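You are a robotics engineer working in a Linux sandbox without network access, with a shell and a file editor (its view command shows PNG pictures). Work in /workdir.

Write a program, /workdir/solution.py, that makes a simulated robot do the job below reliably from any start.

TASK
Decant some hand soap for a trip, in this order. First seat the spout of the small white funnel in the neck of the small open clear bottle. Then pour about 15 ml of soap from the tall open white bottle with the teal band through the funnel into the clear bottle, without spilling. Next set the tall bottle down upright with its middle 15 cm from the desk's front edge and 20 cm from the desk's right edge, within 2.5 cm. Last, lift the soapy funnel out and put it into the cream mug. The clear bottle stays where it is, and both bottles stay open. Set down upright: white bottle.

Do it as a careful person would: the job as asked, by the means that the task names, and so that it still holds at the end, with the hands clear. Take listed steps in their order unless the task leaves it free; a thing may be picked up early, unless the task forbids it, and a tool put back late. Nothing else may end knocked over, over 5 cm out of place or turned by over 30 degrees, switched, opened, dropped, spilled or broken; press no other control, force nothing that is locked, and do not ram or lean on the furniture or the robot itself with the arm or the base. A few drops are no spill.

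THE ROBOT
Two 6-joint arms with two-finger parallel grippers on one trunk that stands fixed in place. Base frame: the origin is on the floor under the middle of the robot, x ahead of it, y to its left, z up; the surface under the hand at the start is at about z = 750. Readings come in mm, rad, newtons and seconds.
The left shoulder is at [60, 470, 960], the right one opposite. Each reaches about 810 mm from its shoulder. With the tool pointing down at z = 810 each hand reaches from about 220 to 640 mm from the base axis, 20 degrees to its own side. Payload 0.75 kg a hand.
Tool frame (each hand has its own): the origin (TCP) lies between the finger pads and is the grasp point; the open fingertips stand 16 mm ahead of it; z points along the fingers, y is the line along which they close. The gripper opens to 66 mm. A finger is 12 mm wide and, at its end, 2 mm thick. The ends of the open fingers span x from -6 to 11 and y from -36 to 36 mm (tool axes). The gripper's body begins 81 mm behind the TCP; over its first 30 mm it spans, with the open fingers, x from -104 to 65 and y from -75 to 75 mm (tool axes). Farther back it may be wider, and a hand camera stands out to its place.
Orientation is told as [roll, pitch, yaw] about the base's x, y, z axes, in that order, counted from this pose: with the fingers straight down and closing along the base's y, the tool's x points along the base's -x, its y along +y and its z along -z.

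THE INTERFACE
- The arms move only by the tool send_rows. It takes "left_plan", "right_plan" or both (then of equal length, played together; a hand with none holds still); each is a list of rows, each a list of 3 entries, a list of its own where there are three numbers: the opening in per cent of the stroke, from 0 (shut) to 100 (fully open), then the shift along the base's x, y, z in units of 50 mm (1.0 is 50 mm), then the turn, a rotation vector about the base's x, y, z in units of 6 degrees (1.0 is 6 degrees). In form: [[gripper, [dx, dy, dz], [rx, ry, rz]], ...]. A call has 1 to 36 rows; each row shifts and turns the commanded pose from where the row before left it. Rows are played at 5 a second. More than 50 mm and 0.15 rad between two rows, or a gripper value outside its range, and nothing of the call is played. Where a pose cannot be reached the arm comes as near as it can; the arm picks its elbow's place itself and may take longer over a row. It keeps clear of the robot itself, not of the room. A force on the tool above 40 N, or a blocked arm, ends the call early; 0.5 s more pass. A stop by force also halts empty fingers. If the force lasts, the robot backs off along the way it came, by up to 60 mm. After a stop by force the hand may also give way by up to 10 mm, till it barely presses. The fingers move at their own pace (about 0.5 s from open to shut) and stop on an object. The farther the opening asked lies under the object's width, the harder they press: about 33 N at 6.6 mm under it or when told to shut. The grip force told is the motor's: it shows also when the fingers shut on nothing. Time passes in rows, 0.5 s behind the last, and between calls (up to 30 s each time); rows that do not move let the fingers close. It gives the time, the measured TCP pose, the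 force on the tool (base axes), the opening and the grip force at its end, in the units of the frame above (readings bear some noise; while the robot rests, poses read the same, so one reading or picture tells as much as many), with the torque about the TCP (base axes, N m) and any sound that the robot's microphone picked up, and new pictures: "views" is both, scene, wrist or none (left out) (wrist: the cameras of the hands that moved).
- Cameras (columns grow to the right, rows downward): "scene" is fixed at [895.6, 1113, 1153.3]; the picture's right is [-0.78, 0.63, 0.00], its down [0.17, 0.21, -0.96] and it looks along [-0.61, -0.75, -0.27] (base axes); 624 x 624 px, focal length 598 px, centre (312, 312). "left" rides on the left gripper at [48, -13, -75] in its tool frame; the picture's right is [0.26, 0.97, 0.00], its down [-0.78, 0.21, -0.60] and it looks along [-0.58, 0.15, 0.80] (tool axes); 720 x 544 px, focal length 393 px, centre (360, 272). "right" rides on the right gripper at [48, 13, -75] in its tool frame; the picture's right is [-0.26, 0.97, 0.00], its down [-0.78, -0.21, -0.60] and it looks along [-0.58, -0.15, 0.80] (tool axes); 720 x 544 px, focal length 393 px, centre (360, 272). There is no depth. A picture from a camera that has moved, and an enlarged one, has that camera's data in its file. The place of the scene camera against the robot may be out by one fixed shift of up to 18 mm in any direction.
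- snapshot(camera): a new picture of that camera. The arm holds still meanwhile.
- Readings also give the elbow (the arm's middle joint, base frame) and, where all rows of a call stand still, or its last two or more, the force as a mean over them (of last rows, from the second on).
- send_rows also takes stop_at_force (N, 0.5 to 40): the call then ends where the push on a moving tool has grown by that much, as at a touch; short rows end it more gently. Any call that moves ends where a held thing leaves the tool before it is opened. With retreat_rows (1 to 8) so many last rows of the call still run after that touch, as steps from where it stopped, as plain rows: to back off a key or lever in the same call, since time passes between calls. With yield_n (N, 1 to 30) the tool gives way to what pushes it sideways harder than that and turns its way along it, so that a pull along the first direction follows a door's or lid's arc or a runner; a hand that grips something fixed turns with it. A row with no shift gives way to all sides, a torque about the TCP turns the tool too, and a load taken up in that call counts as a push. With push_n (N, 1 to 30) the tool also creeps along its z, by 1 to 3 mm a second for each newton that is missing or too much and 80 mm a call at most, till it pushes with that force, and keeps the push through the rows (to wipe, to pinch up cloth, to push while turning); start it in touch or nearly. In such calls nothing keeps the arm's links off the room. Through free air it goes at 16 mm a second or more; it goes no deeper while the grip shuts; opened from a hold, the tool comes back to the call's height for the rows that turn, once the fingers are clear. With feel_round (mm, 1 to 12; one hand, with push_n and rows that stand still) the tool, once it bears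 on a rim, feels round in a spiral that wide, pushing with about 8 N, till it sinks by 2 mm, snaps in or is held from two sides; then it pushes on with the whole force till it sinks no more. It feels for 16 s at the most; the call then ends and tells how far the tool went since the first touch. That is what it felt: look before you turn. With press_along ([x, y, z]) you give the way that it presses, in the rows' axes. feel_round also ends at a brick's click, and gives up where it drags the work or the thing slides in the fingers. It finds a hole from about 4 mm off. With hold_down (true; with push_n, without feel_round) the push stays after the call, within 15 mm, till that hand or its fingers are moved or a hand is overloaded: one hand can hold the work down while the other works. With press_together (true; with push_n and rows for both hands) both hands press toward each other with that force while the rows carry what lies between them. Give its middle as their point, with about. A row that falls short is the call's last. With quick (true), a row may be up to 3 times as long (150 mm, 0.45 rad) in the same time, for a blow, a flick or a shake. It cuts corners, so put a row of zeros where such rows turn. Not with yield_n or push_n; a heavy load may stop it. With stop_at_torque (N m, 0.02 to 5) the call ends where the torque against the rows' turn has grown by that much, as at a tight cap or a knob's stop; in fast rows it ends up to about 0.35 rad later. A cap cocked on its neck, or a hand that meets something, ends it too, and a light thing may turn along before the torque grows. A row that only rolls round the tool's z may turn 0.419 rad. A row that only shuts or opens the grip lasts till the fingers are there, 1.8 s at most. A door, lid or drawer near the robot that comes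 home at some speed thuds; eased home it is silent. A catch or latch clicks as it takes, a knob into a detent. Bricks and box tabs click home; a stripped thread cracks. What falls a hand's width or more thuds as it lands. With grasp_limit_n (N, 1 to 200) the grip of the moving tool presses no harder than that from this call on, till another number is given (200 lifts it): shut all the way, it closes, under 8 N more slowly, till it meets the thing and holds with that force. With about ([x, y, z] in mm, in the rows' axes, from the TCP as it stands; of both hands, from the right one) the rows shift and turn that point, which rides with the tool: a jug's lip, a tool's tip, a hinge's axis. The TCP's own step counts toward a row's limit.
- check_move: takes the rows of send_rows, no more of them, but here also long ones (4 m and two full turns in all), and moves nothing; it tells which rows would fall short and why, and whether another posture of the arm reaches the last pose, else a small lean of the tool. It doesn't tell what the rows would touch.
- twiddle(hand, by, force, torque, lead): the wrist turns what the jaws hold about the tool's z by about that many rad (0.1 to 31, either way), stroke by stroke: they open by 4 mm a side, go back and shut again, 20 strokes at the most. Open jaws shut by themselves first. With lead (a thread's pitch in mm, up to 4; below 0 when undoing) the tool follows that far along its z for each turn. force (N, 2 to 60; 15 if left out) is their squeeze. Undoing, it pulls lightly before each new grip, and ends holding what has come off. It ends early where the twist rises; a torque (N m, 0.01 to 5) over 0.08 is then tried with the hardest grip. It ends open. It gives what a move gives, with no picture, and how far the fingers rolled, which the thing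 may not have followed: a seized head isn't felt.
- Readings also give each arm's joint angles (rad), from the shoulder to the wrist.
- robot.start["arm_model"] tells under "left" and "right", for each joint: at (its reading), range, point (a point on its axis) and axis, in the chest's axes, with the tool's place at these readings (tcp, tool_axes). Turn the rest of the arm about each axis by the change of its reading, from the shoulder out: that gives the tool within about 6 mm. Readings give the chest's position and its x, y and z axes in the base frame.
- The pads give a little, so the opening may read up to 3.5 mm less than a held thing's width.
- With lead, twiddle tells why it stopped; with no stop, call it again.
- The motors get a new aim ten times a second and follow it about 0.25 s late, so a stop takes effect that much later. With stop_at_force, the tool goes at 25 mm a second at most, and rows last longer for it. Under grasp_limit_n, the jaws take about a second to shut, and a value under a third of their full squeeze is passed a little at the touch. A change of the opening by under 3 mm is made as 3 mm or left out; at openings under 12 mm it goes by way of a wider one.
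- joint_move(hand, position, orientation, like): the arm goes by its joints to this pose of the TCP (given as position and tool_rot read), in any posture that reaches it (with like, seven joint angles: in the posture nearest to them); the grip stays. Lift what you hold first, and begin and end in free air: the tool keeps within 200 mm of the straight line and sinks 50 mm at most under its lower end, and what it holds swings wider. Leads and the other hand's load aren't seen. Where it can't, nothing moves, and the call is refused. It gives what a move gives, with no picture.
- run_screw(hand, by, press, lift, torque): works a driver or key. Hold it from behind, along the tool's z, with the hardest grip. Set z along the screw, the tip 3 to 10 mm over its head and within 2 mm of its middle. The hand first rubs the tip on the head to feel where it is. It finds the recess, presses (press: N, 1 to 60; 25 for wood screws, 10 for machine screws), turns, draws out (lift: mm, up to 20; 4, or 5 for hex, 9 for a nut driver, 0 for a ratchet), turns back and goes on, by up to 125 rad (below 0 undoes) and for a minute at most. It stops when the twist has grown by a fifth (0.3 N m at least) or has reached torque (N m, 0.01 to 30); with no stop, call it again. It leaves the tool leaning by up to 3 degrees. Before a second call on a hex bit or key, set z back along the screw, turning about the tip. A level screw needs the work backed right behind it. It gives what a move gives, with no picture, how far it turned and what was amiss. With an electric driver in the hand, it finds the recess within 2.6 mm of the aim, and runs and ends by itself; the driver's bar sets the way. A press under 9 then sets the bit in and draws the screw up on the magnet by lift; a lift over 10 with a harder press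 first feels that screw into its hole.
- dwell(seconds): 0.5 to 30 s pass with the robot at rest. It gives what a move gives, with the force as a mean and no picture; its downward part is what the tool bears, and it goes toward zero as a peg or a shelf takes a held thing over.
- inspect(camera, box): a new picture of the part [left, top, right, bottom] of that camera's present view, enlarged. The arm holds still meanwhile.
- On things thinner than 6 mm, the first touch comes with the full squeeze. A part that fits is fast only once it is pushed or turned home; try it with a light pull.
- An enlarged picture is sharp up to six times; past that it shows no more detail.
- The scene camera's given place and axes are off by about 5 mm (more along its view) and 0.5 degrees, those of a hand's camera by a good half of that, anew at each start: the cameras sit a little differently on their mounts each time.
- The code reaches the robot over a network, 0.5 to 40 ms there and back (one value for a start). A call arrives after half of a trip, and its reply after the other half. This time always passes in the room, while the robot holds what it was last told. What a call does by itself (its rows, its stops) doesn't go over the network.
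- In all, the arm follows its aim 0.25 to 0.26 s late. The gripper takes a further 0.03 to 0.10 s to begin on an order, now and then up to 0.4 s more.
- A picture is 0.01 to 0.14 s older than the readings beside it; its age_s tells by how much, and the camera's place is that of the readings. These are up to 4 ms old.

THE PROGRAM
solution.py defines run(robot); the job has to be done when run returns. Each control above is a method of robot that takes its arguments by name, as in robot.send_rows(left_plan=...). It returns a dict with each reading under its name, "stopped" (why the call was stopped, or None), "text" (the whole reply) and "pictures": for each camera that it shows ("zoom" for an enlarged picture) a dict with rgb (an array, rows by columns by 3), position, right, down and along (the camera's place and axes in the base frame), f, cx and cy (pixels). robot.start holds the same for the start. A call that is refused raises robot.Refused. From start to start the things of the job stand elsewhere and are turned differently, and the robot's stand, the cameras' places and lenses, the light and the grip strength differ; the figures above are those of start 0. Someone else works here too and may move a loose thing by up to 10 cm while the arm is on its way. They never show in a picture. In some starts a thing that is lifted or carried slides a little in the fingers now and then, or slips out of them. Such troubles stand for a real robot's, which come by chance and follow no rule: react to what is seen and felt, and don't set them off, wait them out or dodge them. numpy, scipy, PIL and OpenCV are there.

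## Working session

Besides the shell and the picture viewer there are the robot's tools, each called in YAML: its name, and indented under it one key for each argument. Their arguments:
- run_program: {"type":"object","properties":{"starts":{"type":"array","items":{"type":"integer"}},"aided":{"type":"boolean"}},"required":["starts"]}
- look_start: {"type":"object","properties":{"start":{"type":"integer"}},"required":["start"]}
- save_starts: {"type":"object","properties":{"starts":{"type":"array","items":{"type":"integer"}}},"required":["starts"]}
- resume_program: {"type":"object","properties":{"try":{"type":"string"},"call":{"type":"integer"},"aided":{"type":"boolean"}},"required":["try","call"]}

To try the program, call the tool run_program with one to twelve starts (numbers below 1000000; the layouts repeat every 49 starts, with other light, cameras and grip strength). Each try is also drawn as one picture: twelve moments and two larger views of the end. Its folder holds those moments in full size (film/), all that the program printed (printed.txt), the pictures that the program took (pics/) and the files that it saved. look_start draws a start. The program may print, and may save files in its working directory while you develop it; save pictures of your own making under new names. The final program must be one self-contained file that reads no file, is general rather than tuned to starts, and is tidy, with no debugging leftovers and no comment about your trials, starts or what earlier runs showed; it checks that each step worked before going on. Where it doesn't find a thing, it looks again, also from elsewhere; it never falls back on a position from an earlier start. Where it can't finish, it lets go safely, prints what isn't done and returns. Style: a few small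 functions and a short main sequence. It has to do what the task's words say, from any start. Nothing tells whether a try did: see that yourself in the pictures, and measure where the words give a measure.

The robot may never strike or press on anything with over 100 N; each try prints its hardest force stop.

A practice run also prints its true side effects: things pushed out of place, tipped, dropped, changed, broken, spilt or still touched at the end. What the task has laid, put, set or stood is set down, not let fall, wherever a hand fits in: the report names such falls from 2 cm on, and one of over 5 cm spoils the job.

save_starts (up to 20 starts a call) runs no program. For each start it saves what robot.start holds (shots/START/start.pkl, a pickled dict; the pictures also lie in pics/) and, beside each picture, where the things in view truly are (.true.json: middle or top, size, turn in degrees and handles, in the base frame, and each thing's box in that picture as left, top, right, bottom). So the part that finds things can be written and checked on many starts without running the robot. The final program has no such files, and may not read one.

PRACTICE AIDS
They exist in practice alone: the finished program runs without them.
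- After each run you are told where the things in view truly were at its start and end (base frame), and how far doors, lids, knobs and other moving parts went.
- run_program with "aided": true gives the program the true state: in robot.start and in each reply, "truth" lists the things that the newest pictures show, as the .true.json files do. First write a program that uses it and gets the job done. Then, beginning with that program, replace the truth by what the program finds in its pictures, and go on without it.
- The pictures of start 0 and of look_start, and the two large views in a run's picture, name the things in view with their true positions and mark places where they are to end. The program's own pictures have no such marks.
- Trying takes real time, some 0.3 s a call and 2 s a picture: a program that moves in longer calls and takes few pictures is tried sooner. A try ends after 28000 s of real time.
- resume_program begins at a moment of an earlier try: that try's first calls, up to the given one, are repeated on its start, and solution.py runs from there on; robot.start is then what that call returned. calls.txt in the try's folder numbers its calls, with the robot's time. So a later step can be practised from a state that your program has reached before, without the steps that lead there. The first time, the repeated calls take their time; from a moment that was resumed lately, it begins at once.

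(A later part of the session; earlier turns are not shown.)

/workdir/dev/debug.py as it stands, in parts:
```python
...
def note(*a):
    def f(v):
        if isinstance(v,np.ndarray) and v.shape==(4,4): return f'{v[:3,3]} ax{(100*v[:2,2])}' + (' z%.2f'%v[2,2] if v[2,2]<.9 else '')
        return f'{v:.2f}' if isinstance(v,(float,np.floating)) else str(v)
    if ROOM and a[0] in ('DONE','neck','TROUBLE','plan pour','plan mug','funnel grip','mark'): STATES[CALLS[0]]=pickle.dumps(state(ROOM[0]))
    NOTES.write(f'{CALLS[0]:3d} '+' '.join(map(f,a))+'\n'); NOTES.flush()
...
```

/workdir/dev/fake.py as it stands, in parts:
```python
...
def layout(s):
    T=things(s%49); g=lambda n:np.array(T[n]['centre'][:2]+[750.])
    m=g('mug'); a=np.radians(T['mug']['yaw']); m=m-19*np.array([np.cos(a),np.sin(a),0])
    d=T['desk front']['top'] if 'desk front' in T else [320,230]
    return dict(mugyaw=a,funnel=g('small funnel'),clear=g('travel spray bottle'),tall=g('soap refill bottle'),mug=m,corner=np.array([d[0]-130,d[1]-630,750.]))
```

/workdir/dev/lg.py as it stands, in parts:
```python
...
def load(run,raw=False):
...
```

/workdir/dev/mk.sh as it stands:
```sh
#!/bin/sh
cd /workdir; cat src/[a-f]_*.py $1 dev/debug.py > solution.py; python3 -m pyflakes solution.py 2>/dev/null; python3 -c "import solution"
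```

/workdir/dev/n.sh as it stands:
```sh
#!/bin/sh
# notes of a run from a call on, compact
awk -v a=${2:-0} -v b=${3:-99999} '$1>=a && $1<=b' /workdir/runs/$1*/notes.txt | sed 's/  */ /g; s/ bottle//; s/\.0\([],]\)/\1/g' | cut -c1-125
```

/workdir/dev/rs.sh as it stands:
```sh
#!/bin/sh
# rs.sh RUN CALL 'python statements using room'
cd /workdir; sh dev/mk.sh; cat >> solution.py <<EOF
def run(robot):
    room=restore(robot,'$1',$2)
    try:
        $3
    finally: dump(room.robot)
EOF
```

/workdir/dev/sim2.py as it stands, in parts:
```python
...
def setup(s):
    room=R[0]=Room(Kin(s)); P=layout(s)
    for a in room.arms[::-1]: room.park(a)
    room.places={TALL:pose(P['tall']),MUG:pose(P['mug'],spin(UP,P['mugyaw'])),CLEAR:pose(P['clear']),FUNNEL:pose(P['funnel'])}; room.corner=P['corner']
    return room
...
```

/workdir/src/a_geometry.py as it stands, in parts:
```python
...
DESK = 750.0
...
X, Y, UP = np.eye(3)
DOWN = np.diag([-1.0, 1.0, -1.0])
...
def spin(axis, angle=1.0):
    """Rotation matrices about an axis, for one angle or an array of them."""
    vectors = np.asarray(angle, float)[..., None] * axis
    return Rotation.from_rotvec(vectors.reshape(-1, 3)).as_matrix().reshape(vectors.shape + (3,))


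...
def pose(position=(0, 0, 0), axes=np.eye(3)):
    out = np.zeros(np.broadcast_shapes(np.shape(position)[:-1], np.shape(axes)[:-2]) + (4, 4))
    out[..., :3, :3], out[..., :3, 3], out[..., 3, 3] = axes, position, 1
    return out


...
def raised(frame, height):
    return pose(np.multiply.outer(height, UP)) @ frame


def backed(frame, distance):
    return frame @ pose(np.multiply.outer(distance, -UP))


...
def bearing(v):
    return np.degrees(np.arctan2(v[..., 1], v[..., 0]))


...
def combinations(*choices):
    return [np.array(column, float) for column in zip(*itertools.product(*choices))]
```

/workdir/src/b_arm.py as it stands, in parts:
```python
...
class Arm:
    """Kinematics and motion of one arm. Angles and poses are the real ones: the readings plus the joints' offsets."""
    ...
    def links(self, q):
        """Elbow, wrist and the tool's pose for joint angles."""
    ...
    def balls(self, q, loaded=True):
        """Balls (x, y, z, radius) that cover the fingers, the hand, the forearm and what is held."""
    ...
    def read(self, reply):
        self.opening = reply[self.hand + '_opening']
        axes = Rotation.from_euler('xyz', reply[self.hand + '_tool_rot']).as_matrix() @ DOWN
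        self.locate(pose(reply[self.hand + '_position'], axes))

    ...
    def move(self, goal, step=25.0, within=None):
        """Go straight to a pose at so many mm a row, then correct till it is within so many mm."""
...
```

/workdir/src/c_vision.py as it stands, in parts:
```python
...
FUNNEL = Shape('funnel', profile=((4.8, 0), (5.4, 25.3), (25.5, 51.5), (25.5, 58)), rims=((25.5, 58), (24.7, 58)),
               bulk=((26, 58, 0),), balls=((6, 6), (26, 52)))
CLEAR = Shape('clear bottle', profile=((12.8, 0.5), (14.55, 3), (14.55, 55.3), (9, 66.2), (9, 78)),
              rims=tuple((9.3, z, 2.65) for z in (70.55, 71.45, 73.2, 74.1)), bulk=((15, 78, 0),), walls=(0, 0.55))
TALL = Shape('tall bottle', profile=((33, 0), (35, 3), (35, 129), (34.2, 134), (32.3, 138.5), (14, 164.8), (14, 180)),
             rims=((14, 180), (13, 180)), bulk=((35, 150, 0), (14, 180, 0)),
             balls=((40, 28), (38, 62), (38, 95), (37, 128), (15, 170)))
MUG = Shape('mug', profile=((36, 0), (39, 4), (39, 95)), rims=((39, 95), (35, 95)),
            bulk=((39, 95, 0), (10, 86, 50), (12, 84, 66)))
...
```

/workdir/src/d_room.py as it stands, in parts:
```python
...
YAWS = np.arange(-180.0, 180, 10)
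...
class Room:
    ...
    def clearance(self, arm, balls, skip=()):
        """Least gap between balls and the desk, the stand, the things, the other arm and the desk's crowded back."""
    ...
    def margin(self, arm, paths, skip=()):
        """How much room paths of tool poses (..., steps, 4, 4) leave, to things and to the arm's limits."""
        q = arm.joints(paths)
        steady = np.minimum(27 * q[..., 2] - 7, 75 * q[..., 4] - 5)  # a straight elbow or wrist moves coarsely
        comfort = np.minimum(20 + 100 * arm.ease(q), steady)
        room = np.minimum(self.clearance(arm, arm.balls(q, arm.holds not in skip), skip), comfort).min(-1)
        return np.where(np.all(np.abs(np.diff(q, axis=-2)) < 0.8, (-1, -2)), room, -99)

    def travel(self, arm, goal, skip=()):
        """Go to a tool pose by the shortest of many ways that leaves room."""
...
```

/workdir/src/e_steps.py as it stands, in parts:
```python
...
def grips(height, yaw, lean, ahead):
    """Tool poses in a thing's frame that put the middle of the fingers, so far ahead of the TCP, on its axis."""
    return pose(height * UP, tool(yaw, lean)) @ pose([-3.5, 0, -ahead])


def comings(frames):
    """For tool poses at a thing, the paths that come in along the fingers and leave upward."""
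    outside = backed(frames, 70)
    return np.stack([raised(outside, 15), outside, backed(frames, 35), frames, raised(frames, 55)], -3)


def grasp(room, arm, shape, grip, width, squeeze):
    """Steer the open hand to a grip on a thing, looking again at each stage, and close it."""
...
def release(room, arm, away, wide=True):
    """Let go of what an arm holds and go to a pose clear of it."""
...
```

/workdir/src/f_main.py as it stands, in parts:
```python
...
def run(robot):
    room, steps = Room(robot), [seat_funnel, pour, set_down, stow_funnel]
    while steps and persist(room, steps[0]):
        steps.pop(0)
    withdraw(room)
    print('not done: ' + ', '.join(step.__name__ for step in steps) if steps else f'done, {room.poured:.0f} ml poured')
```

```bash
cd /workdir; for s in 131 136 138; do echo == $s; sh dev/n.sh 055_start$s 44 135 | grep -E "flipped|search funnel|plan|shut|TROUBLE|grip|true mug|DONE|true funnel" | awk '$2=="true" && $3=="funnel" {t=$NF; if((t-p)^2<150) next; p=t} {print}' | cut -c1-90; done
```

```text
== 131
 55 shut 50.10 [57.3 -0.2 32.1] ax[-91. 0.2] z-0.42
 57 true funnel [345, 35, 912] 30
 58 true funnel [344, 36, 975] 156
 59 flipped [349.8 30.8 935.2] ax[-13.3 33.9] z-0.93
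 60 true funnel [316, 108, 788] 127
 61 true funnel [350, 86, 765] 69
 97 search funnel [384. 292. 750.] ax[0. 0.] 0.06 0.05
 97 search funnel [361.2 68.3 754.6] ax[-46.7 80.9] z0.36 0.17 0.09
101 funnel grip left 0.00 55.00 23.40
121 shut 50.70 [46.7 0.2 42.1] ax[-81.8 -0.3] z-0.58
124 true funnel [489, -16, 882] 2
== 136
 49 shut 50.20 [52.8 -0.4 33. ] ax[-90.6 -0.1] z-0.42
 51 true funnel [387, -3, 914] 29
 52 true funnel [385, -1, 967] 159
 53 flipped [393.5 -4.4 927.9] ax[-34.8 11.9] z-0.93
 54 true funnel [258, -9, 765] 68
 91 search funnel [292. 216. 750.] ax[0. 0.] 0.07 0.06
 91 search funnel [231.6 -20. 754.6] ax[93.4 0. ] z0.36 0.14 0.12
 95 funnel grip left -10.00 65.00 16.02
111 shut 50.40 [53.4 0.2 32.3] ax[-90.6 0.1] z-0.42
114 true funnel [452, -73, 895] 1
== 138
 49 shut 50.70 [52.5 0.1 32.2] ax[-90.6 -0.1] z-0.42
 51 true funnel [263, 79, 916] 29
 52 true funnel [267, 78, 958] 161
 53 flipped [257.4 74.4 930.7] ax[33.7 8.7] z-0.94
 54 true funnel [341, 97, 769] 77
 91 search funnel [636. 436. 802.] ax[0. 0.] 0.08 0.06
 91 search funnel [366.7 101. 754.6] ax[-90.2 -24.2] z0.36 0.13 0.10
 95 funnel grip left -20.00 75.00 6.38
114 shut 48.20 [57.2 -0.8 22.4] ax[-96.7 0.3] z-0.26
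117 true funnel [449, 22, 911] 6
```

```bash
cd /workdir; sh dev/n.sh 055_start138 | grep "true mug"; cat > dev/x_flip.py <<'E'
def flip(room):
    """practice only: stand the lying funnel upside down"""
    place=room.places[FUNNEL]; arm=room.left
    yaw,lean=combinations(YAWS,range(-135,136,5)); keep=np.abs(lean)>=115; yaw,lean=yaw[keep],lean[keep]
    choices=grips(17,yaw,lean,13); spot=np.array([400,80.,DESK])
    sp=room.margin(arm,comings(place@choices),[FUNNEL]); best=np.argmax(sp); note('plan flip',yaw[best],lean[best],sp[best])
    grasp(room,arm,FUNNEL,choices[best],10,12)
    arm.move(raised(arm.pose,70),10)
    ends=pose(spot+61*UP,spin(UP,np.radians(YAWS))@DOWN)@np.linalg.inv(arm.held)
    sp=room.margin(arm,comings(ends),[FUNNEL]); e=ends[np.argmax(sp)]; note('plan end',sp.max())
    room.travel(arm,raised(e,50)); arm.move(e,5,within=2)
    note('flipped',arm.pose@arm.held)
    release(room,arm,raised(backed(arm.pose,60),20))
E
python3 - <<'E'
s=open('/workdir/dev/rs.sh').read().replace('sh dev/mk.sh;','sh dev/mk.sh $4;'); open('/workdir/dev/rs.sh','w').write(s)
E
sh dev/rs.sh 055_start131 101 'flip(room); get_clear(room,False); note("mark"); survey(room); persist(room,seat_funnel); withdraw(room)' dev/x_flip.py
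```

```text
 1 true mug [287, 195, 797] 0
 38 true mug [282, 199, 798] 0
 39 true mug [282, 200, 798] 0
 40 true mug [282, 200, 797] 0
```

resume_program:
  try: "055_start131"
  call: 101
  aided: true

```text
start 131: the program crashed; ended at 227 s after 0 calls; force stops 0; side effects: none; picture: runs/056_start131/film.png
truly, at the start (base frame, mm): small funnel middle [334.0, 50.0, 779.0], turned 63.0 degrees; travel spray bottle middle [491.0, -13.0, 789.0], turned -133.0 degrees; soap refill bottle middle [425.0, -144.0, 840.0], turned -166.0 degrees; desk front top [320.0, 230.0, 750.0], turned -90.0 degrees; mug middle [368.0, 266.0, 797.0], turned 18.0 degrees; clear sprayer hood middle [620.0, -49.0, 836.0], turned -90.0 degrees; sprayer button middle [620.0, -49.0, 837.0], slid to -0.0 (shut 0.0, open 4.0); refill cap middle [500.0, -280.0, 759.0], turned -90.0 degrees; sprayer top middle [620.0, -49.0, 790.0], turned -90.0 degrees; hand soap pump middle [726.0, -236.0, 937.0], slid to -0.0 (shut 0.0, open 13.0); pointed cap middle [727.0, -115.0, 841.0], turned -90.0 degrees; hand soap bottle collar middle [734.0, -243.0, 836.0], turned -132.0 degrees; round cap middle [733.0, -149.0, 829.0], turned -82.0 degrees
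truly, at the end (base frame, mm): small funnel middle [350.0, 86.0, 765.0], turned -103.0 degrees; travel spray bottle middle [491.0, -13.0, 789.0], turned -133.0 degrees; soap refill bottle middle [425.0, -144.0, 840.0], turned -166.0 degrees; desk front top [320.0, 230.0, 750.0], turned -90.0 degrees; mug middle [368.0, 266.0, 797.0], turned 18.0 degrees; refill cap middle [500.0, -280.0, 759.0], turned -90.0 degrees
truly, parts that move: sprayer button slides from 0 (shut) to 4 (open) mm: -0 at the start, -0 to -0 on the way, -0 at the end; hand soap pump slides from 0 (shut) to 13 (open) mm: -0 at the start, -0 to -0 on the way, -0 at the end
Traceback (most recent call last):
  File "solution.py", line 1330, in run
    flip(room); get_clear(room,False); note("mark"); survey(room); persist(room,seat_funnel); withdraw(room)
    ~~~~^^^^^^
  File "solution.py", line 1261, in flip
    grasp(room,arm,FUNNEL,choices[best],10,12)
    ~~~~~^^^^^^^^^^^^^^^^^^^^^^^^^^^^^^^^^^^^^
  File "solution.py", line 833, in grasp
    room.travel(arm, comings(room.places[shape] @ grip)[0])
    ~~~~~~~~~~~^^^^^^^^^^^^^^^^^^^^^^^^^^^^^^^^^^^^^^^^^^^^
  File "solution.py", line 632, in travel
    raise Trouble(f'the {arm.hand} arm does not reach')
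<run_path>.Trouble: the left arm does not reach
```

```bash
cd /workdir; sh dev/n.sh 055_start138 30 42; cat > dev/t3.py <<'E'
__name__="x"; import sys; exec(open("/workdir/dev/sim2.py").read())
import pickle
def state(run,c):
    start,states=pickle.load(open(f'/workdir/runs/{run}/states.pkl','rb')); d,arms=pickle.loads(states[c])
    room=setup(int(run.split('start')[1])%49); S={s.name:s for s in(FUNNEL,CLEAR,TALL,MUG)}
    for k in('places','origins'): d[k]={S[n]:v for n,v in d[k].items()}
    vars(room).update(d)
    for a,v in zip(room.arms,arms): vars(a).update(v); a.holds=a.holds and S[a.holds]
    return room,sorted(states)
E
cat > dev/t4.py <<'E'
exec(open('/workdir/dev/t3.py').read())
st=pickle.load(open('/workdir/runs/055_start138/states.pkl','rb'))[1]
room,_=state('055_start138',sorted(st)[0]); print(_, bearing(room.places[MUG][:3,0]), np.degrees(layout(138)['mugyaw']),room.places[MUG][:3,3],layout(138)['mug'])
P=pickle.load(open('/workdir/runs/055_start138/plays.pkl','rb')); L=layout(138)
room.places={MUG:pose(L['mug'],spin(UP,L['mugyaw']))}
for p in P:
    if 33<p['call']<45:
        a=room.left; a.holds=None; a.opening=66; b=a.balls(p['q']); g=[room.clearance(a,b[i:i+1],[room.right]) for i in range(len(b))]
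        print(p['call'],p['n'],a.links(p['q'])[2][:3,3],np.argmin(g),np.min(g).round(1))
room,_=state('055_start131',101); place=room.places[FUNNEL]
for arm in room.arms:
  for l in range(-135,136,15):
    ch=grips(17,YAWS,l,13); print(arm.hand,l,room.margin(arm,comings(place@ch),[FUNNEL]).max().round(),end='; ')
E
python3 dev/t4.py
```

```text
 31 see left funnel [278. 82.9 749.3] ax[ 1. -0.2] 0.63
 33 see left funnel [276.5 82.1 749.5] ax[ 1. -0.] 0.65
 35 see left funnel [276.6 82.2 749.4] ax[ 0.8 -0.1] 0.65
 37 see left funnel [276.3 82.1 749.3] ax[ 0.7 -0.2] 0.68
 38 true mug [282, 199, 798] 0
 39 true mug [282, 200, 798] 0
 40 true mug [282, 200, 797] 0
[65, 95, 128, 147] 96.00000000000001 95.0 [288. 176. 750.] [288.7 176.1 750. ]
34 3 [322.8  90.1 829.3] 11 -164.9
36 3 [299.7  85.  820.7] 11 -173.3
38 2 [282.4  82.7 813.4] 11 -180.3
39 1 [282.1  83.7 809.4] 11 -185.0
40 1 [285.1  82.9 812.3] 11 -181.8
41 1 [283.3  84.1 809.7] 11 -184.1
42 1 [281.3  83.7 809.9] 11 -184.2
43 1 [282.6  82.4 810.1] 11 -184.0
44 1 [282.9  81.7 811.9] 11 -182.6
left -135 -32.0; left -120 -32.0; left -105 -32.0; left -90 4.0; left -75 13.0; left -60 13.0; left -45 13.0; left -30 7.0; left -15 1.0; left 0 -12.0; left 15 -7.0; left 30 6.0; left 45 13.0; left 60 13.0; left 75 13.0; left 90 -11.0; left 105 -57.0; left 120 -72.0; left 135 -90.0; right -135 -40.0; right -120 -16.0; right -105 -1.0; right -90 10.0; right -75 8.0; right -60 2.0; right -45 -13.0; right -30 -32.0; right -15 -32.0; right 0 -32.0; right 15 -32.0; right 30 -32.0; right 45 -32.0; right 60 -3.0; right 75 8.0; right 90 7.0; right 105 12.0; right 120 -5.0; right 135 -20.0; 
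```

```bash
cd /workdir; sed -i "s/room.places={MUG:pose(L\['mug'\],spin(UP,L\['mugyaw'\]))}/room.places={MUG:pose(L['mug'],spin(UP,L['mugyaw'])),CLEAR:room.places[CLEAR]}/; s/33<p\['call'\]<45/28<p['call']<40/; /^room,_=state('055_start131'/,\$d" dev/t4.py; python3 dev/t4.py
```

```text
[65, 95, 128, 147] 96.00000000000001 95.0 [288. 176. 750.] [288.7 176.1 750. ]
29 15 [ 246.1  399.6 1095.3] 0 245.4
30 25 [331.3  93.4 839.6] 4 11.2
32 3 [346.8  95.3 837.9] 14 2.2
34 3 [322.8  90.1 829.3] 6 6.9
36 3 [299.7  85.  820.7] 6 -4.6
38 2 [282.4  82.7 813.4] 7 -16.5
39 1 [282.1  83.7 809.4] 7 -17.2
```

```bash
cd /workdir; cat > dev/x_flip.py <<'E'
def flip(room):
    """practice only: stand the lying funnel upside down"""
    place=room.places[FUNNEL]; arm=room.right
    yaw,lean=combinations(YAWS,(-105,105,110,-110))
    choices=grips(17,yaw,lean,13); spot=np.array([380,40.,DESK])
    sp=room.margin(arm,comings(place@choices),[FUNNEL]); best=np.argmax(sp); note('plan flip',yaw[best],lean[best],sp[best])
    grasp(room,arm,FUNNEL,choices[best],10,12)
    arm.move(raised(arm.pose,70),10)
    for h in range(61,140,3):
        ends=pose(spot+h*UP,spin(UP,np.radians(YAWS))@DOWN)@np.linalg.inv(arm.held)
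        sp=room.margin(arm,comings(ends),[FUNNEL]); e=ends[np.argmax(sp)]
        if sp.max()>4: break
    note('plan end',h,sp.max())
    room.travel(arm,raised(e,50)); arm.move(e,5,within=2)
    note('flipped',arm.pose@arm.held)
    release(room,arm,raised(backed(arm.pose,60),20))
E
cat > dev/t4.py <<'E'
exec(open('/workdir/dev/t3.py').read()); exec(open('/workdir/dev/x_flip.py').read())
def so(self,mm,squeeze=200): _so(self,mm or 10,squeeze)
Arm.set_opening=so
room,_=state('055_start131',101); room.places=dict(room.places); P=room.places; room=setup(33); room.places=P
flip(room); print(OUT)
E
python3 dev/t4.py; sh dev/rs.sh 055_start131 101 'flip(room); get_clear(room,False); note("mark"); survey(room); persist(room,seat_funnel); withdraw(room)' dev/x_flip.py
```

```text
['plan fl 0 105 12', 'plan en 1 5']
```

resume_program:
  try: "055_start131"
  call: 101
  aided: true

```text
start 131: the program ran to its end; ended at 589 s after 171 calls; force stops 0; side effects: none; picture: runs/057_start131/film.png
truly, at the start (base frame, mm): small funnel middle [334.0, 50.0, 779.0], turned 63.0 degrees; travel spray bottle middle [491.0, -13.0, 789.0], turned -133.0 degrees; soap refill bottle middle [425.0, -144.0, 840.0], turned -166.0 degrees; desk front top [320.0, 230.0, 750.0], turned -90.0 degrees; mug middle [368.0, 266.0, 797.0], turned 18.0 degrees; clear sprayer hood middle [620.0, -49.0, 836.0], turned -90.0 degrees; sprayer button middle [620.0, -49.0, 837.0], slid to -0.0 (shut 0.0, open 4.0); refill cap middle [500.0, -280.0, 759.0], turned -90.0 degrees; sprayer top middle [620.0, -49.0, 790.0], turned -90.0 degrees; hand soap pump middle [726.0, -236.0, 937.0], slid to -0.0 (shut 0.0, open 13.0); pointed cap middle [727.0, -115.0, 841.0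], turned -90.0 degrees; hand soap bottle collar middle [734.0, -243.0, 836.0], turned -132.0 degrees; round cap middle [733.0, -149.0, 829.0], turned -82.0 degrees
truly, at the end (base frame, mm): small funnel middle [491.0, -14.0, 831.0], turned 77.0 degrees; travel spray bottle middle [491.0, -14.0, 789.0], turned -134.0 degrees; soap refill bottle middle [425.0, -144.0, 840.0], turned -166.0 degrees; desk front top [320.0, 230.0, 750.0], turned -90.0 degrees; mug middle [368.0, 266.0, 797.0], turned 18.0 degrees; refill cap middle [500.0, -280.0, 759.0], turned -90.0 degrees
truly, parts that move: sprayer button slides from 0 (shut) to 4 (open) mm: -0 at the start, -0 to -0 on the way, -0 at the end; hand soap pump slides from 0 (shut) to 13 (open) mm: -0 at the start, -0 to -0 on the way, -0 at the end; right desk drawer slides from 0 (shut) to 350 (open) mm: 0 at the start, 0 to 0 on the way, 0 at the end
```

```bash
cd /workdir; sh dev/n.sh 057_start131 | grep -E "flipped|search funnel|plan|shut|TROUBLE|grip|true mug|DONE|true funnel|mark" | awk '$2=="true" && $3=="funnel" {t=$NF; if((t-p)^2<150) next; p=t} {print}' | cut -c1-90
```

```text
101 plan flip 0.00 105.00 12.31
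102 true funnel [350, 86, 765] 69
102 true mug [368, 266, 797] 0
116 shut 10.10 [19.7 -0.5 8.3] ax[-96.6 0.6] z0.26
117 plan end 103 5.47
118 true funnel [372, 31, 856] 176
120 flipped [378.6 40.8 854. ] ax[-0.4 0.8] z-1.00
132 mark
158 search funnel [632. 488. 802.] ax[0. 0.] 0.06 0.06
158 search funnel [378. 40. 808.] ax[0. 0.] z-1.00 0.26 0.11
162 plan lay 0 80.00 -135.00 115.00 19.42
180 shut 9.40 [-2.9 0.6 1.8] ax[70.7 0.6] z0.71
182 true funnel [376, 42, 824] 153
183 true funnel [378, 43, 823] 128
184 true funnel [377, 44, 822] 107
186 true funnel [406, 53, 765] 69
218 search funnel [ 412. -100. 750.] ax[0. 0.] 0.05 0.04
218 search funnel [425.6 75.6 754.6] ax[-66. -66.] z0.36 0.20 0.09
222 funnel grip right 0.00 45.00 21.42
239 shut 50.70 [43.3 0.1 47.8] ax[-70.6 0.2] z-0.71
242 true funnel [490, -6, 886] 6
270 DONE seat_funnel
```

```bash
cd /workdir; sh dev/mk.sh
```

```text
(no output)
```

run_program:
  starts: [141,142,143,144,146,147,148,150,152,154,156,158]
  aided: true

```text
start 141: the program ran to its end; ended at 606 s after 417 calls; force stops 0; side effects: none; picture: runs/058_start141/film.png
truly, at the start (base frame, mm): small funnel middle [293.0, 1.0, 779.0], turned 62.0 degrees; travel spray bottle middle [498.0, -116.0, 789.0], turned -168.0 degrees; soap refill bottle middle [407.0, -191.0, 840.0], turned 27.0 degrees; desk front top [320.0, 180.0, 750.0], turned -90.0 degrees; mug middle [428.0, 222.0, 797.0], turned 179.0 degrees; clear sprayer hood middle [620.0, -99.0, 836.0], turned -90.0 degrees; sprayer button middle [620.0, -99.0, 837.0], slid to -0.0 (shut 0.0, open 4.0); refill cap middle [500.0, -330.0, 759.0], turned -90.0 degrees; sprayer top middle [620.0, -99.0, 790.0], turned -90.0 degrees; hand soap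 pump middle [726.0, -286.0, 937.0], slid to -0.0 (shut 0.0, open 13.0)
truly, at the end (base frame, mm): small funnel middle [438.0, 228.0, 775.0], turned 36.0 degrees; travel spray bottle middle [498.0, -116.0, 789.0], turned -167.0 degrees; soap refill bottle middle [344.0, -251.0, 840.0], turned 25.0 degrees; desk front top [320.0, 180.0, 750.0], turned -90.0 degrees; mug middle [423.0, 225.0, 797.0], turned 174.0 degrees; refill cap middle [500.0, -330.0, 759.0], turned -90.0 degrees
truly, parts that move: sprayer button slides from 0 (shut) to 4 (open) mm: -0 at the start, -0 to -0 on the way, -0 at the end; hand soap pump slides from 0 (shut) to 13 (open) mm: -0 at the start, -0 to -0 on the way, -0 at the end; right desk drawer slides from 0 (shut) to 350 (open) mm: 0 at the start, 0 to 0 on the way, 0 at the end; laptop lid turns from 0 (shut) to 135 (open) degrees: -0 at the start, -0 to -0 on the way, -0 at the end
pour: stopped in row 7 (right hand): the held thing left the tool; the commanded pose is now the measured one
done, 16 ml poured

start 142: the program ran to its end; ended at 565 s after 413 calls; force stops 0; side effects: none; picture: runs/058_start142/film.png
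truly, at the start (base frame, mm): small funnel middle [424.0, 63.0, 779.0], turned 62.0 degrees; travel spray bottle middle [548.0, -73.0, 789.0], turned -137.0 degrees; soap refill bottle middle [465.0, -160.0, 840.0], turned -155.0 degrees; desk front top [370.0, 230.0, 750.0], turned -90.0 degrees; mug middle [392.0, 274.0, 797.0], turned 159.0 degrees; refill cap middle [550.0, -280.0, 759.0], turned -90.0 degrees; clear sprayer hood middle [670.0, -49.0, 836.0], turned -90.0 degrees; sprayer button middle [670.0, -49.0, 837.0], slid to -0.0 (shut 0.0, open 4.0); sprayer top middle [670.0, -49.0, 790.0], turned -90.0 degrees
truly, at the end (base frame, mm): small funnel middle [405.0, 273.0, 775.0], turned 19.0 degrees; travel spray bottle middle [548.0, -74.0, 789.0], turned -136.0 degrees; soap refill bottle middle [389.0, -202.0, 840.0], turned -156.0 degrees; mug middle [392.0, 274.0, 797.0], turned 159.0 degrees
truly, parts that move: sprayer button slides from 0 (shut) to 4 (open) mm: -0 at the start, -0 to -0 on the way, -0 at the end; right desk drawer slides from 0 (shut) to 350 (open) mm: 0 at the start, 0 to 0 on the way, 0 at the end; hand soap pump slides from 0 (shut) to 13 (open) mm: -0 at the start, -0 to -0 on the way, -0 at the end
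done, 18 ml poured

start 143: the program ran to its end; ended at 406 s after 273 calls; force stops 0; side effects: none; picture: runs/058_start143/film.png
truly, at the start (base frame, mm): small funnel middle [430.0, 316.0, 779.0], turned 49.0 degrees; travel spray bottle middle [497.0, -19.0, 789.0], turned -134.0 degrees; soap refill bottle middle [400.0, -116.0, 840.0], turned -4.0 degrees; desk front top [320.0, 280.0, 750.0], turned -90.0 degrees; mug middle [267.0, 162.0, 797.0], turned -24.0 degrees; refill cap middle [500.0, -230.0, 759.0], turned -90.0 degrees; clear sprayer hood middle [620.0, 1.0, 836.0], turned -90.0 degrees; sprayer button middle [620.0, 1.0, 837.0], slid to -0.0 (shut 0.0, open 4.0); sprayer top middle [620.0, 1.0, 790.0], turned -90.0 degrees; hand soap pump middle [726.0, -186.0, 937.0], slid to -0.0 (shut 0.0, open 13.0); pointed cap middle [727.0, -65.0, 841.0], turned -90.0 degrees; hand soap bottle collar middle [734.0, -193.0, 836.0], turned -132.0 degrees; round cap middle [733.0, -99.0, 829.0], turned -82.0 degrees; crumpled tissue middle [622.0, 319.0, 757.0], its own corners [[555.0, 332.0, 760.0], [608.0, 255.0, 758.0], [688.0, 299.0, 756.0], [653.0, 386.0, 755.0]], 74% lying open
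truly, at the end (base frame, mm): small funnel middle [247.0, 173.0, 774.0], turned 67.0 degrees; travel spray bottle middle [497.0, -19.0, 789.0], turned -133.0 degrees; soap refill bottle middle [338.0, -152.0, 840.0], turned 0.0 degrees; desk front top [320.0, 280.0, 750.0], turned -90.0 degrees; mug middle [267.0, 162.0, 797.0], turned -24.0 degrees; refill cap middle [500.0, -230.0, 759.0], turned -90.0 degrees
truly, parts that move: sprayer button slides from 0 (shut) to 4 (open) mm: -0 at the start, -0 to -0 on the way, -0 at the end; hand soap pump slides from 0 (shut) to 13 (open) mm: -0 at the start, -0 to -0 on the way, -0 at the end; right desk drawer slides from 0 (shut) to 350 (open) mm: 0 at the start, 0 to 0 on the way, 0 at the end; laptop lid turns from 0 (shut) to 135 (open) degrees: -0 at the start, -0 to -0 on the way, -0 at the end
done, 15 ml poured

start 144: the program ran to its end; ended at 412 s after 272 calls; force stops 0; side effects: none; picture: runs/058_start144/film.png
truly, at the start (base frame, mm): small funnel middle [427.0, 243.0, 779.0], turned 168.0 degrees; travel spray bottle middle [497.0, 1.0, 789.0], turned 44.0 degrees; soap refill bottle middle [426.0, -143.0, 840.0], turned 154.0 degrees; desk front top [320.0, 230.0, 750.0], turned -90.0 degrees; mug middle [398.0, 116.0, 797.0], turned -33.0 degrees; clear sprayer hood middle [620.0, -49.0, 836.0], turned -90.0 degrees; sprayer button middle [620.0, -49.0, 837.0], slid to -0.0 (shut 0.0, open 4.0); sprayer top middle [620.0, -49.0, 790.0], turned -90.0 degrees; refill cap middle [500.0, -280.0, 759.0], turned -90.0 degrees; crumpled tissue middle [622.0, 269.0, 757.0], its own corners [[555.0, 282.0, 760.0], [608.0, 205.0, 758.0], [688.0, 249.0, 756.0],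 [653.0, 336.0, 755.0]], 74% lying open
truly, at the end (base frame, mm): small funnel middle [379.0, 130.0, 776.0], turned -161.0 degrees; travel spray bottle middle [497.0, 1.0, 789.0], turned 44.0 degrees; soap refill bottle middle [339.0, -204.0, 840.0], turned 159.0 degrees; desk front top [320.0, 230.0, 750.0], turned -90.0 degrees; mug middle [398.0, 116.0, 797.0], turned -33.0 degrees; refill cap middle [500.0, -280.0, 759.0], turned -90.0 degrees
truly, parts that move: sprayer button slides from 0 (shut) to 4 (open) mm: -0 at the start, -0 to -0 on the way, -0 at the end; right desk drawer slides from 0 (shut) to 350 (open) mm: 0 at the start, 0 to 0 on the way, 0 at the end; hand soap pump slides from 0 (shut) to 13 (open) mm: -0 at the start, -0 to -0 on the way, -0 at the end; laptop lid turns from 0 (shut) to 135 (open) degrees: -0 at the start, -0 to -0 on the way, -0 at the end
done, 14 ml poured

start 146: the program ran to its end; ended at 757 s after 451 calls; force stops 0; side effects: none; picture: runs/058_start146/film.png
truly, at the start (base frame, mm): small funnel middle [336.0, 95.0, 779.0], turned -178.0 degrees; travel spray bottle middle [490.0, -46.0, 789.0], turned -134.0 degrees; soap refill bottle middle [395.0, -135.0, 840.0], turned -14.0 degrees; desk front top [320.0, 230.0, 750.0], turned -90.0 degrees; mug middle [394.0, 243.0, 797.0], turned 54.0 degrees; refill cap middle [500.0, -280.0, 759.0], turned -90.0 degrees; clear sprayer hood middle [620.0, -49.0, 836.0], turned -90.0 degrees; sprayer button middle [620.0, -49.0, 837.0], slid to -0.0 (shut 0.0, open 4.0); sprayer top middle [620.0, -50.0, 790.0], turned -90.0 degrees; hand soap pump middle [726.0, -236.0, 937.0], slid to -0.0 (shut 0.0, open 13.0)
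truly, at the end (base frame, mm): small funnel middle [380.0, 232.0, 775.0], turned 72.0 degrees; travel spray bottle middle [489.0, -47.0, 789.0], turned -134.0 degrees; soap refill bottle middle [347.0, -199.0, 840.0], turned -12.0 degrees; desk front top [320.0, 230.0, 750.0], turned -90.0 degrees; mug middle [394.0, 243.0, 797.0], turned 54.0 degrees; refill cap middle [500.0, -280.0, 759.0], turned -90.0 degrees
truly, parts that move: sprayer button slides from 0 (shut) to 4 (open) mm: -0 at the start, -0 to -0 on the way, -0 at the end; hand soap pump slides from 0 (shut) to 13 (open) mm: -0 at the start, -0 to -0 on the way, -0 at the end; right desk drawer slides from 0 (shut) to 350 (open) mm: 0 at the start, 0 to 0 on the way, 0 at the end
pour: stopped in row 6 (right hand): the held thing left the tool; the commanded pose is now the measured one
pour: the tall bottle has slid in the fingers
pour: stopped in row 7 (right hand): the held thing left the tool; the commanded pose is now the measured one
done, 15 ml poured

start 147: the program ran to its end; ended at 406 s after 259 calls; force stops 0; side effects: none; picture: runs/058_start147/film.png
truly, at the start (base frame, mm): small funnel middle [440.0, 28.0, 779.0], turned 177.0 degrees; travel spray bottle middle [543.0, -57.0, 789.0], turned -28.0 degrees; soap refill bottle middle [492.0, -137.0, 840.0], turned 0.0 degrees; desk front top [370.0, 230.0, 750.0], turned -90.0 degrees; mug middle [353.0, 156.0, 797.0], turned -54.0 degrees; refill cap middle [550.0, -280.0, 759.0], turned -90.0 degrees; clear sprayer hood middle [670.0, -49.0, 836.0], turned -90.0 degrees; sprayer button middle [670.0, -49.0, 837.0], slid to -0.0 (shut 0.0, open 4.0); sprayer top middle [670.0, -49.0, 790.0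], turned -90.0 degrees; right desk drawer middle [440.0, -53.0, 649.0], slid to 0.0 (shut 0.0, open 350.0); hand soap pump middle [776.0, -236.0, 937.0], slid to -0.0 (shut 0.0, open 13.0)
truly, at the end (base frame, mm): small funnel middle [341.0, 170.0, 785.0], turned 98.0 degrees; travel spray bottle middle [543.0, -56.0, 789.0], turned -30.0 degrees; soap refill bottle middle [390.0, -197.0, 840.0], turned 1.0 degrees; desk front top [370.0, 230.0, 750.0], turned -90.0 degrees; mug middle [353.0, 156.0, 797.0], turned -54.0 degrees
truly, parts that move: sprayer button slides from 0 (shut) to 4 (open) mm: -0 at the start, -0 to -0 on the way, -0 at the end; right desk drawer slides from 0 (shut) to 350 (open) mm: 0 at the start, 0 to 0 on the way, 0 at the end; hand soap pump slides from 0 (shut) to 13 (open) mm: -0 at the start, -0 to -0 on the way, -0 at the end; left desk drawer slides from 0 (shut) to 350 (open) mm: 0 at the start, 0 to 0 on the way, 0 at the end
done, 15 ml poured

start 148: the program ran to its end; ended at 533 s after 320 calls; force stops 0; side effects: none; picture: runs/058_start148/film.png
truly, at the start (base frame, mm): small funnel middle [372.0, 129.0, 779.0], turned 49.0 degrees; travel spray bottle middle [437.0, -39.0, 789.0], turned -177.0 degrees; soap refill bottle middle [356.0, -108.0, 840.0], turned 47.0 degrees; desk front top [270.0, 280.0, 750.0], turned -90.0 degrees; mug middle [369.0, 252.0, 797.0], turned -177.0 degrees; clear sprayer hood middle [570.0, 1.0, 836.0], turned -90.0 degrees; sprayer button middle [570.0, 1.0, 837.0], slid to -0.0 (shut 0.0, open 4.0); refill cap middle [450.0, -230.0, 759.0], turned -90.0 degrees; sprayer top middle [570.0, 1.0, 790.0], turned -90.0 degrees; hand soap pump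 middle [676.0, -186.0, 937.0], slid to -0.0 (shut 0.0, open 13.0)
truly, at the end (base frame, mm): small funnel middle [383.0, 258.0, 775.0], turned 44.0 degrees; travel spray bottle middle [437.0, -39.0, 789.0], turned -176.0 degrees; soap refill bottle middle [288.0, -152.0, 840.0], turned 56.0 degrees; desk front top [270.0, 280.0, 750.0], turned -90.0 degrees; mug middle [369.0, 252.0, 797.0], turned -177.0 degrees; refill cap middle [450.0, -230.0, 759.0], turned -90.0 degrees
truly, parts that move: sprayer button slides from 0 (shut) to 4 (open) mm: -0 at the start, -0 to -0 on the way, -0 at the end; hand soap pump slides from 0 (shut) to 13 (open) mm: -0 at the start, -0 to -0 on the way, -0 at the end; left desk drawer slides from 0 (shut) to 350 (open) mm: 0 at the start, 0 to 0 on the way, 0 at the end
seat_funnel: the funnel is not where it was
done, 16 ml poured

start 150: the program ran to its end; ended at 415 s after 277 calls; force stops 0; side effects: none; picture: runs/058_start150/film.png
truly, at the start (base frame, mm): small funnel middle [432.0, 57.0, 779.0], turned 1.0 degrees; travel spray bottle middle [496.0, -21.0, 789.0], turned 145.0 degrees; soap refill bottle middle [425.0, -87.0, 840.0], turned 92.0 degrees; desk front top [320.0, 280.0, 750.0], turned -90.0 degrees; mug middle [352.0, 178.0, 797.0], turned -112.0 degrees; refill cap middle [500.0, -230.0, 759.0], turned -90.0 degrees; clear sprayer hood middle [620.0, 1.0, 836.0], turned -90.0 degrees; sprayer button middle [620.0, 1.0, 837.0], slid to -0.0 (shut 0.0, open 4.0); sprayer top middle [620.0, 0.0, 790.0], turned -90.0 degrees; hand soap pump middle [726.0, -186.0, 937.0], slid to -0.0 (shut 0.0, open 13.0)
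truly, at the end (base frame, mm): small funnel middle [354.0, 199.0, 775.0], turned -91.0 degrees; travel spray bottle middle [496.0, -21.0, 789.0], turned 146.0 degrees; soap refill bottle middle [341.0, -149.0, 840.0], turned 97.0 degrees; mug middle [352.0, 178.0, 797.0], turned -112.0 degrees; refill cap middle [500.0, -230.0, 759.0], turned -90.0 degrees
truly, parts that move: sprayer button slides from 0 (shut) to 4 (open) mm: -0 at the start, -0 to -0 on the way, -0 at the end; hand soap pump slides from 0 (shut) to 13 (open) mm: -0 at the start, -0 to -0 on the way, -0 at the end; right desk drawer slides from 0 (shut) to 350 (open) mm: 0 at the start, 0 to 0 on the way, 0 at the end
done, 15 ml poured

start 152: the program ran to its end; ended at 453 s after 300 calls; force stops 0; side effects: none; picture: runs/058_start152/film.png
truly, at the start (base frame, mm): small funnel middle [352.0, 81.0, 779.0], turned 100.0 degrees; travel spray bottle middle [445.0, 4.0, 789.0], turned 113.0 degrees; soap refill bottle middle [372.0, -147.0, 840.0], turned 144.0 degrees; desk front top [270.0, 230.0, 750.0], turned -90.0 degrees; mug middle [261.0, 267.0, 797.0], turned -93.0 degrees; clear sprayer hood middle [570.0, -49.0, 836.0], turned -90.0 degrees; sprayer button middle [570.0, -49.0, 837.0], slid to -0.0 (shut 0.0, open 4.0); sprayer top middle [570.0, -50.0, 790.0], turned -90.0 degrees; crumpled tissue middle [572.0, 269.0, 757.0], its own corners [[505.0, 282.0, 760.0], [558.0, 205.0, 758.0], [638.0, 249.0, 756.0], [603.0, 336.0, 755.0]], 74% lying open; refill cap middle [450.0, -280.0, 759.0], turned -90.0 degrees
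truly, at the end (base frame, mm): small funnel middle [252.0, 292.0, 775.0], turned -168.0 degrees; travel spray bottle middle [445.0, 6.0, 789.0], turned 109.0 degrees; soap refill bottle middle [294.0, -202.0, 840.0], turned 148.0 degrees; mug middle [256.0, 270.0, 797.0], turned -93.0 degrees; refill cap middle [450.0, -280.0, 759.0], turned -90.0 degrees
truly, parts that move: sprayer button slides from 0 (shut) to 4 (open) mm: -0 at the start, -0 to -0 on the way, -0 at the end; hand soap pump slides from 0 (shut) to 13 (open) mm: -0 at the start, -0 to -0 on the way, -0 at the end
done, 15 ml poured

start 154: the program ran to its end; ended at 435 s after 308 calls; force stops 0; side effects: none; picture: runs/058_start154/film.png
truly, at the start (base frame, mm): small funnel middle [313.0, 71.0, 779.0], turned -25.0 degrees; travel spray bottle middle [506.0, 2.0, 789.0], turned -15.0 degrees; soap refill bottle middle [413.0, -82.0, 840.0], turned 28.0 degrees; desk front top [320.0, 280.0, 750.0], turned -90.0 degrees; mug middle [301.0, 274.0, 797.0], turned -8.0 degrees; clear sprayer hood middle [620.0, 1.0, 836.0], turned -90.0 degrees; sprayer button middle [620.0, 1.0, 837.0], slid to -0.0 (shut 0.0, open 4.0); sprayer top middle [620.0, 0.0, 790.0], turned -90.0 degrees; crumpled tissue middle [622.0, 319.0, 757.0], its own corners [[555.0, 332.0, 760.0], [608.0, 255.0, 758.0], [688.0, 299.0, 756.0], [653.0, 386.0, 755.0]], 74% lying open; refill cap middle [500.0, -230.0, 759.0], turned -90.0 degrees
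truly, at the end (base frame, mm): small funnel middle [279.0, 280.0, 775.0], turned 20.0 degrees; travel spray bottle middle [507.0, 1.0, 789.0], turned -14.0 degrees; soap refill bottle middle [341.0, -152.0, 840.0], turned 39.0 degrees; desk front top [320.0, 280.0, 750.0], turned -90.0 degrees; mug middle [301.0, 274.0, 797.0], turned -8.0 degrees; refill cap middle [500.0, -230.0, 759.0], turned -90.0 degrees
truly, parts that move: sprayer button slides from 0 (shut) to 4 (open) mm: -0 at the start, -0 to -0 on the way, -0 at the end; right desk drawer slides from 0 (shut) to 350 (open) mm: 0 at the start, 0 to 0 on the way, 0 at the end; hand soap pump slides from 0 (shut) to 13 (open) mm: -0 at the start, -0 to -0 on the way, -0 at the end
done, 16 ml poured

start 156: the program ran to its end; ended at 429 s after 282 calls; force stops 0; side effects: none; picture: runs/058_start156/film.png
truly, at the start (base frame, mm): small funnel middle [350.0, 124.0, 779.0], turned 76.0 degrees; travel spray bottle middle [545.0, 12.0, 789.0], turned 145.0 degrees; soap refill bottle middle [474.0, -104.0, 840.0], turned -111.0 degrees; desk front top [370.0, 280.0, 750.0], turned -90.0 degrees; mug middle [320.0, 296.0, 797.0], turned 171.0 degrees; refill cap middle [550.0, -230.0, 759.0], turned -90.0 degrees; clear sprayer hood middle [670.0, 1.0, 836.0], turned -90.0 degrees; sprayer button middle [670.0, 1.0, 837.0], slid to -0.0 (shut 0.0, open 4.0); sprayer top middle [670.0, 1.0, 790.0], turned -90.0 degrees
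truly, at the end (base frame, mm): small funnel middle [333.0, 293.0, 775.0], turned -3.0 degrees; travel spray bottle middle [540.0, 18.0, 789.0], turned 145.0 degrees; soap refill bottle middle [390.0, -148.0, 840.0], turned -109.0 degrees; desk front top [370.0, 280.0, 750.0], turned -90.0 degrees; mug middle [321.0, 294.0, 797.0], turned 173.0 degrees
truly, parts that move: sprayer button slides from 0 (shut) to 4 (open) mm: -0 at the start, -0 to -0 on the way, -0 at the end; right desk drawer slides from 0 (shut) to 350 (open) mm: 0 at the start, 0 to 0 on the way, 0 at the end; hand soap pump slides from 0 (shut) to 13 (open) mm: -0 at the start, -0 to -0 on the way, -0 at the end
done, 15 ml poured

start 158: the program ran to its end; ended at 410 s after 260 calls; force stops 0; side effects: none; picture: runs/058_start158/film.png
truly, at the start (base frame, mm): small funnel middle [433.0, 242.0, 779.0], turned -119.0 degrees; travel spray bottle middle [497.0, 42.0, 789.0], turned -130.0 degrees; soap refill bottle middle [399.0, -89.0, 840.0], turned -124.0 degrees; desk front top [320.0, 280.0, 750.0], turned -90.0 degrees; mug middle [272.0, 142.0, 797.0], turned -66.0 degrees; clear sprayer hood middle [620.0, 1.0, 836.0], turned -90.0 degrees; sprayer button middle [620.0, 1.0, 837.0], slid to -0.0 (shut 0.0, open 4.0); crumpled tissue middle [622.0, 319.0, 757.0], its own corners [[555.0, 332.0, 760.0], [608.0, 255.0, 758.0], [688.0, 299.0, 756.0], [653.0, 386.0, 755.0]], 74% lying open; sprayer top middle [620.0, 0.0, 790.0], turned -90.0 degrees; refill cap middle [500.0, -230.0, 759.0], turned -90.0 degrees
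truly, at the end (base frame, mm): small funnel middle [257.0, 162.0, 776.0], turned -61.0 degrees; travel spray bottle middle [497.0, 42.0, 789.0], turned -130.0 degrees; soap refill bottle middle [340.0, -150.0, 840.0], turned -115.0 degrees; desk front top [320.0, 280.0, 750.0], turned -90.0 degrees; mug middle [269.0, 141.0, 797.0], turned -66.0 degrees; refill cap middle [500.0, -230.0, 759.0], turned -90.0 degrees
truly, parts that move: sprayer button slides from 0 (shut) to 4 (open) mm: -0 at the start, -0 to -0 on the way, -0 at the end; right desk drawer slides from 0 (shut) to 350 (open) mm: 0 at the start, 0 to 0 on the way, 0 at the end; hand soap pump slides from 0 (shut) to 13 (open) mm: -0 at the start, -0 to -0 on the way, -0 at the end; laptop lid turns from 0 (shut) to 135 (open) degrees: -0 at the start, -0 to -0 on the way, -0 at the end
done, 16 ml poured
```

```bash
cd /workdir; ls; ls runs | tail -15; wc -l src/*.py; cat dev/fin.sh; cat dev/sum.sh
```

```text
dev
notes.txt
pics
runs
shots
solution.py
src
src_bak_049
src_bak_054
start0
055_start138
056_start131
057_start131
058_start141
058_start142
058_start143
058_start144
058_start146
058_start147
058_start148
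058_start150
058_start152
058_start154
058_start156
058_start158
  105 src/a_geometry.py
  165 src/b_arm.py
  306 src/c_vision.py
  240 src/d_room.py
  389 src/e_steps.py
   49 src/f_main.py
 1254 total
#!/bin/sh
# final build: no notes, no debug
cd /workdir; cat src/[a-f]_*.py | grep -v '^ *note(' > solution.py; python3 -m pyflakes solution.py 2>/dev/null; python3 -c "import solution"; grep -n "note" solution.py; wc solution.py
#!/bin/sh
# one-screen summary of a run
sh /workdir/dev/n.sh $1 | grep -E "corner|calibration|dip|lip|neck|DONE|TROUBLE|plan|grip [lr]|tall grip|STOP|floor" | awk '{if($2=="dip") {if($5>0) printf "(%s %s) ",$4,$5} else printf "%s; ",$0}' | sed 's/\.00//g; s/  */ /g'; echo
sh /workdir/dev/n.sh $1 | grep " see " | awk '{k=$3" "$4; s=$NF+0; if(!(k in a)||s<a[k]) {a[k]=s; c[k]=$1}} END{for(k in a) printf "%s min %s @%s; ",k,a[k],c[k]; print ""}'
echo misses: $(grep -c " miss " /workdir/runs/$1*/notes.txt)
```

```bash
cd /workdir; sh dev/sum.sh 058_start142 | head -120
```

```text
 30 calibration [-0.2 -0.1 0. 0.7 2.6 -0. 8.7 -0.4 0.8] [ 0.4 -0. -0. -1.3 0.3 2.5 1. 0.4 -0.2]; 33 corner 240 -400 0.67 0.76; 33 funnel grip left -10 50 16.32; 62 neck [548.2 -71.8 750.8] ax[-1.2 -0.3] 0.45 [ 2.5 0.8 -1.8]; 135 neck [548.9 -71.9 750. ] ax[-1.5 -0.4] 0.46 [ 2.7 1. -1.6]; 210 neck [548.8 -72.9 750.5] ax[-1.2 -0.3] 0.45 [ 2.4 0.6 -1.4]; 229 DONE seat_funnel; 230 tall grip 10 25; 253 plan pour 90 21.11; 264 lip [ -1. -11. 49.9] [ 1.4 13.1 -8.7] 63.78 0.59; 267 lip [ 1.2 1.3 43.2] [-0.8 0.8 -2.1] 63.91 0.54; (81.40 1.22) (82.50 1.09) (83.02 2.04) (83.86 4.08) (84.05 3.53) (83.95 2.04) (84.71 3.94) 329 DONE pour; 343 DONE set_down; 343 funnel grip left 10 70 23.43; 379 plan mug -50 50 20.65 20; 411 mug floor 0.29; 411 DONE stow_funnel; 
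right clear min 0.49 @186; left clear min 0.45 @256; right mug min 0.43 @389; left funnel min 0.54 @45; right funnel min 0.51 @399; right tall min 0.5 @302; left mug min 0.48 @410; 
misses: 58
```

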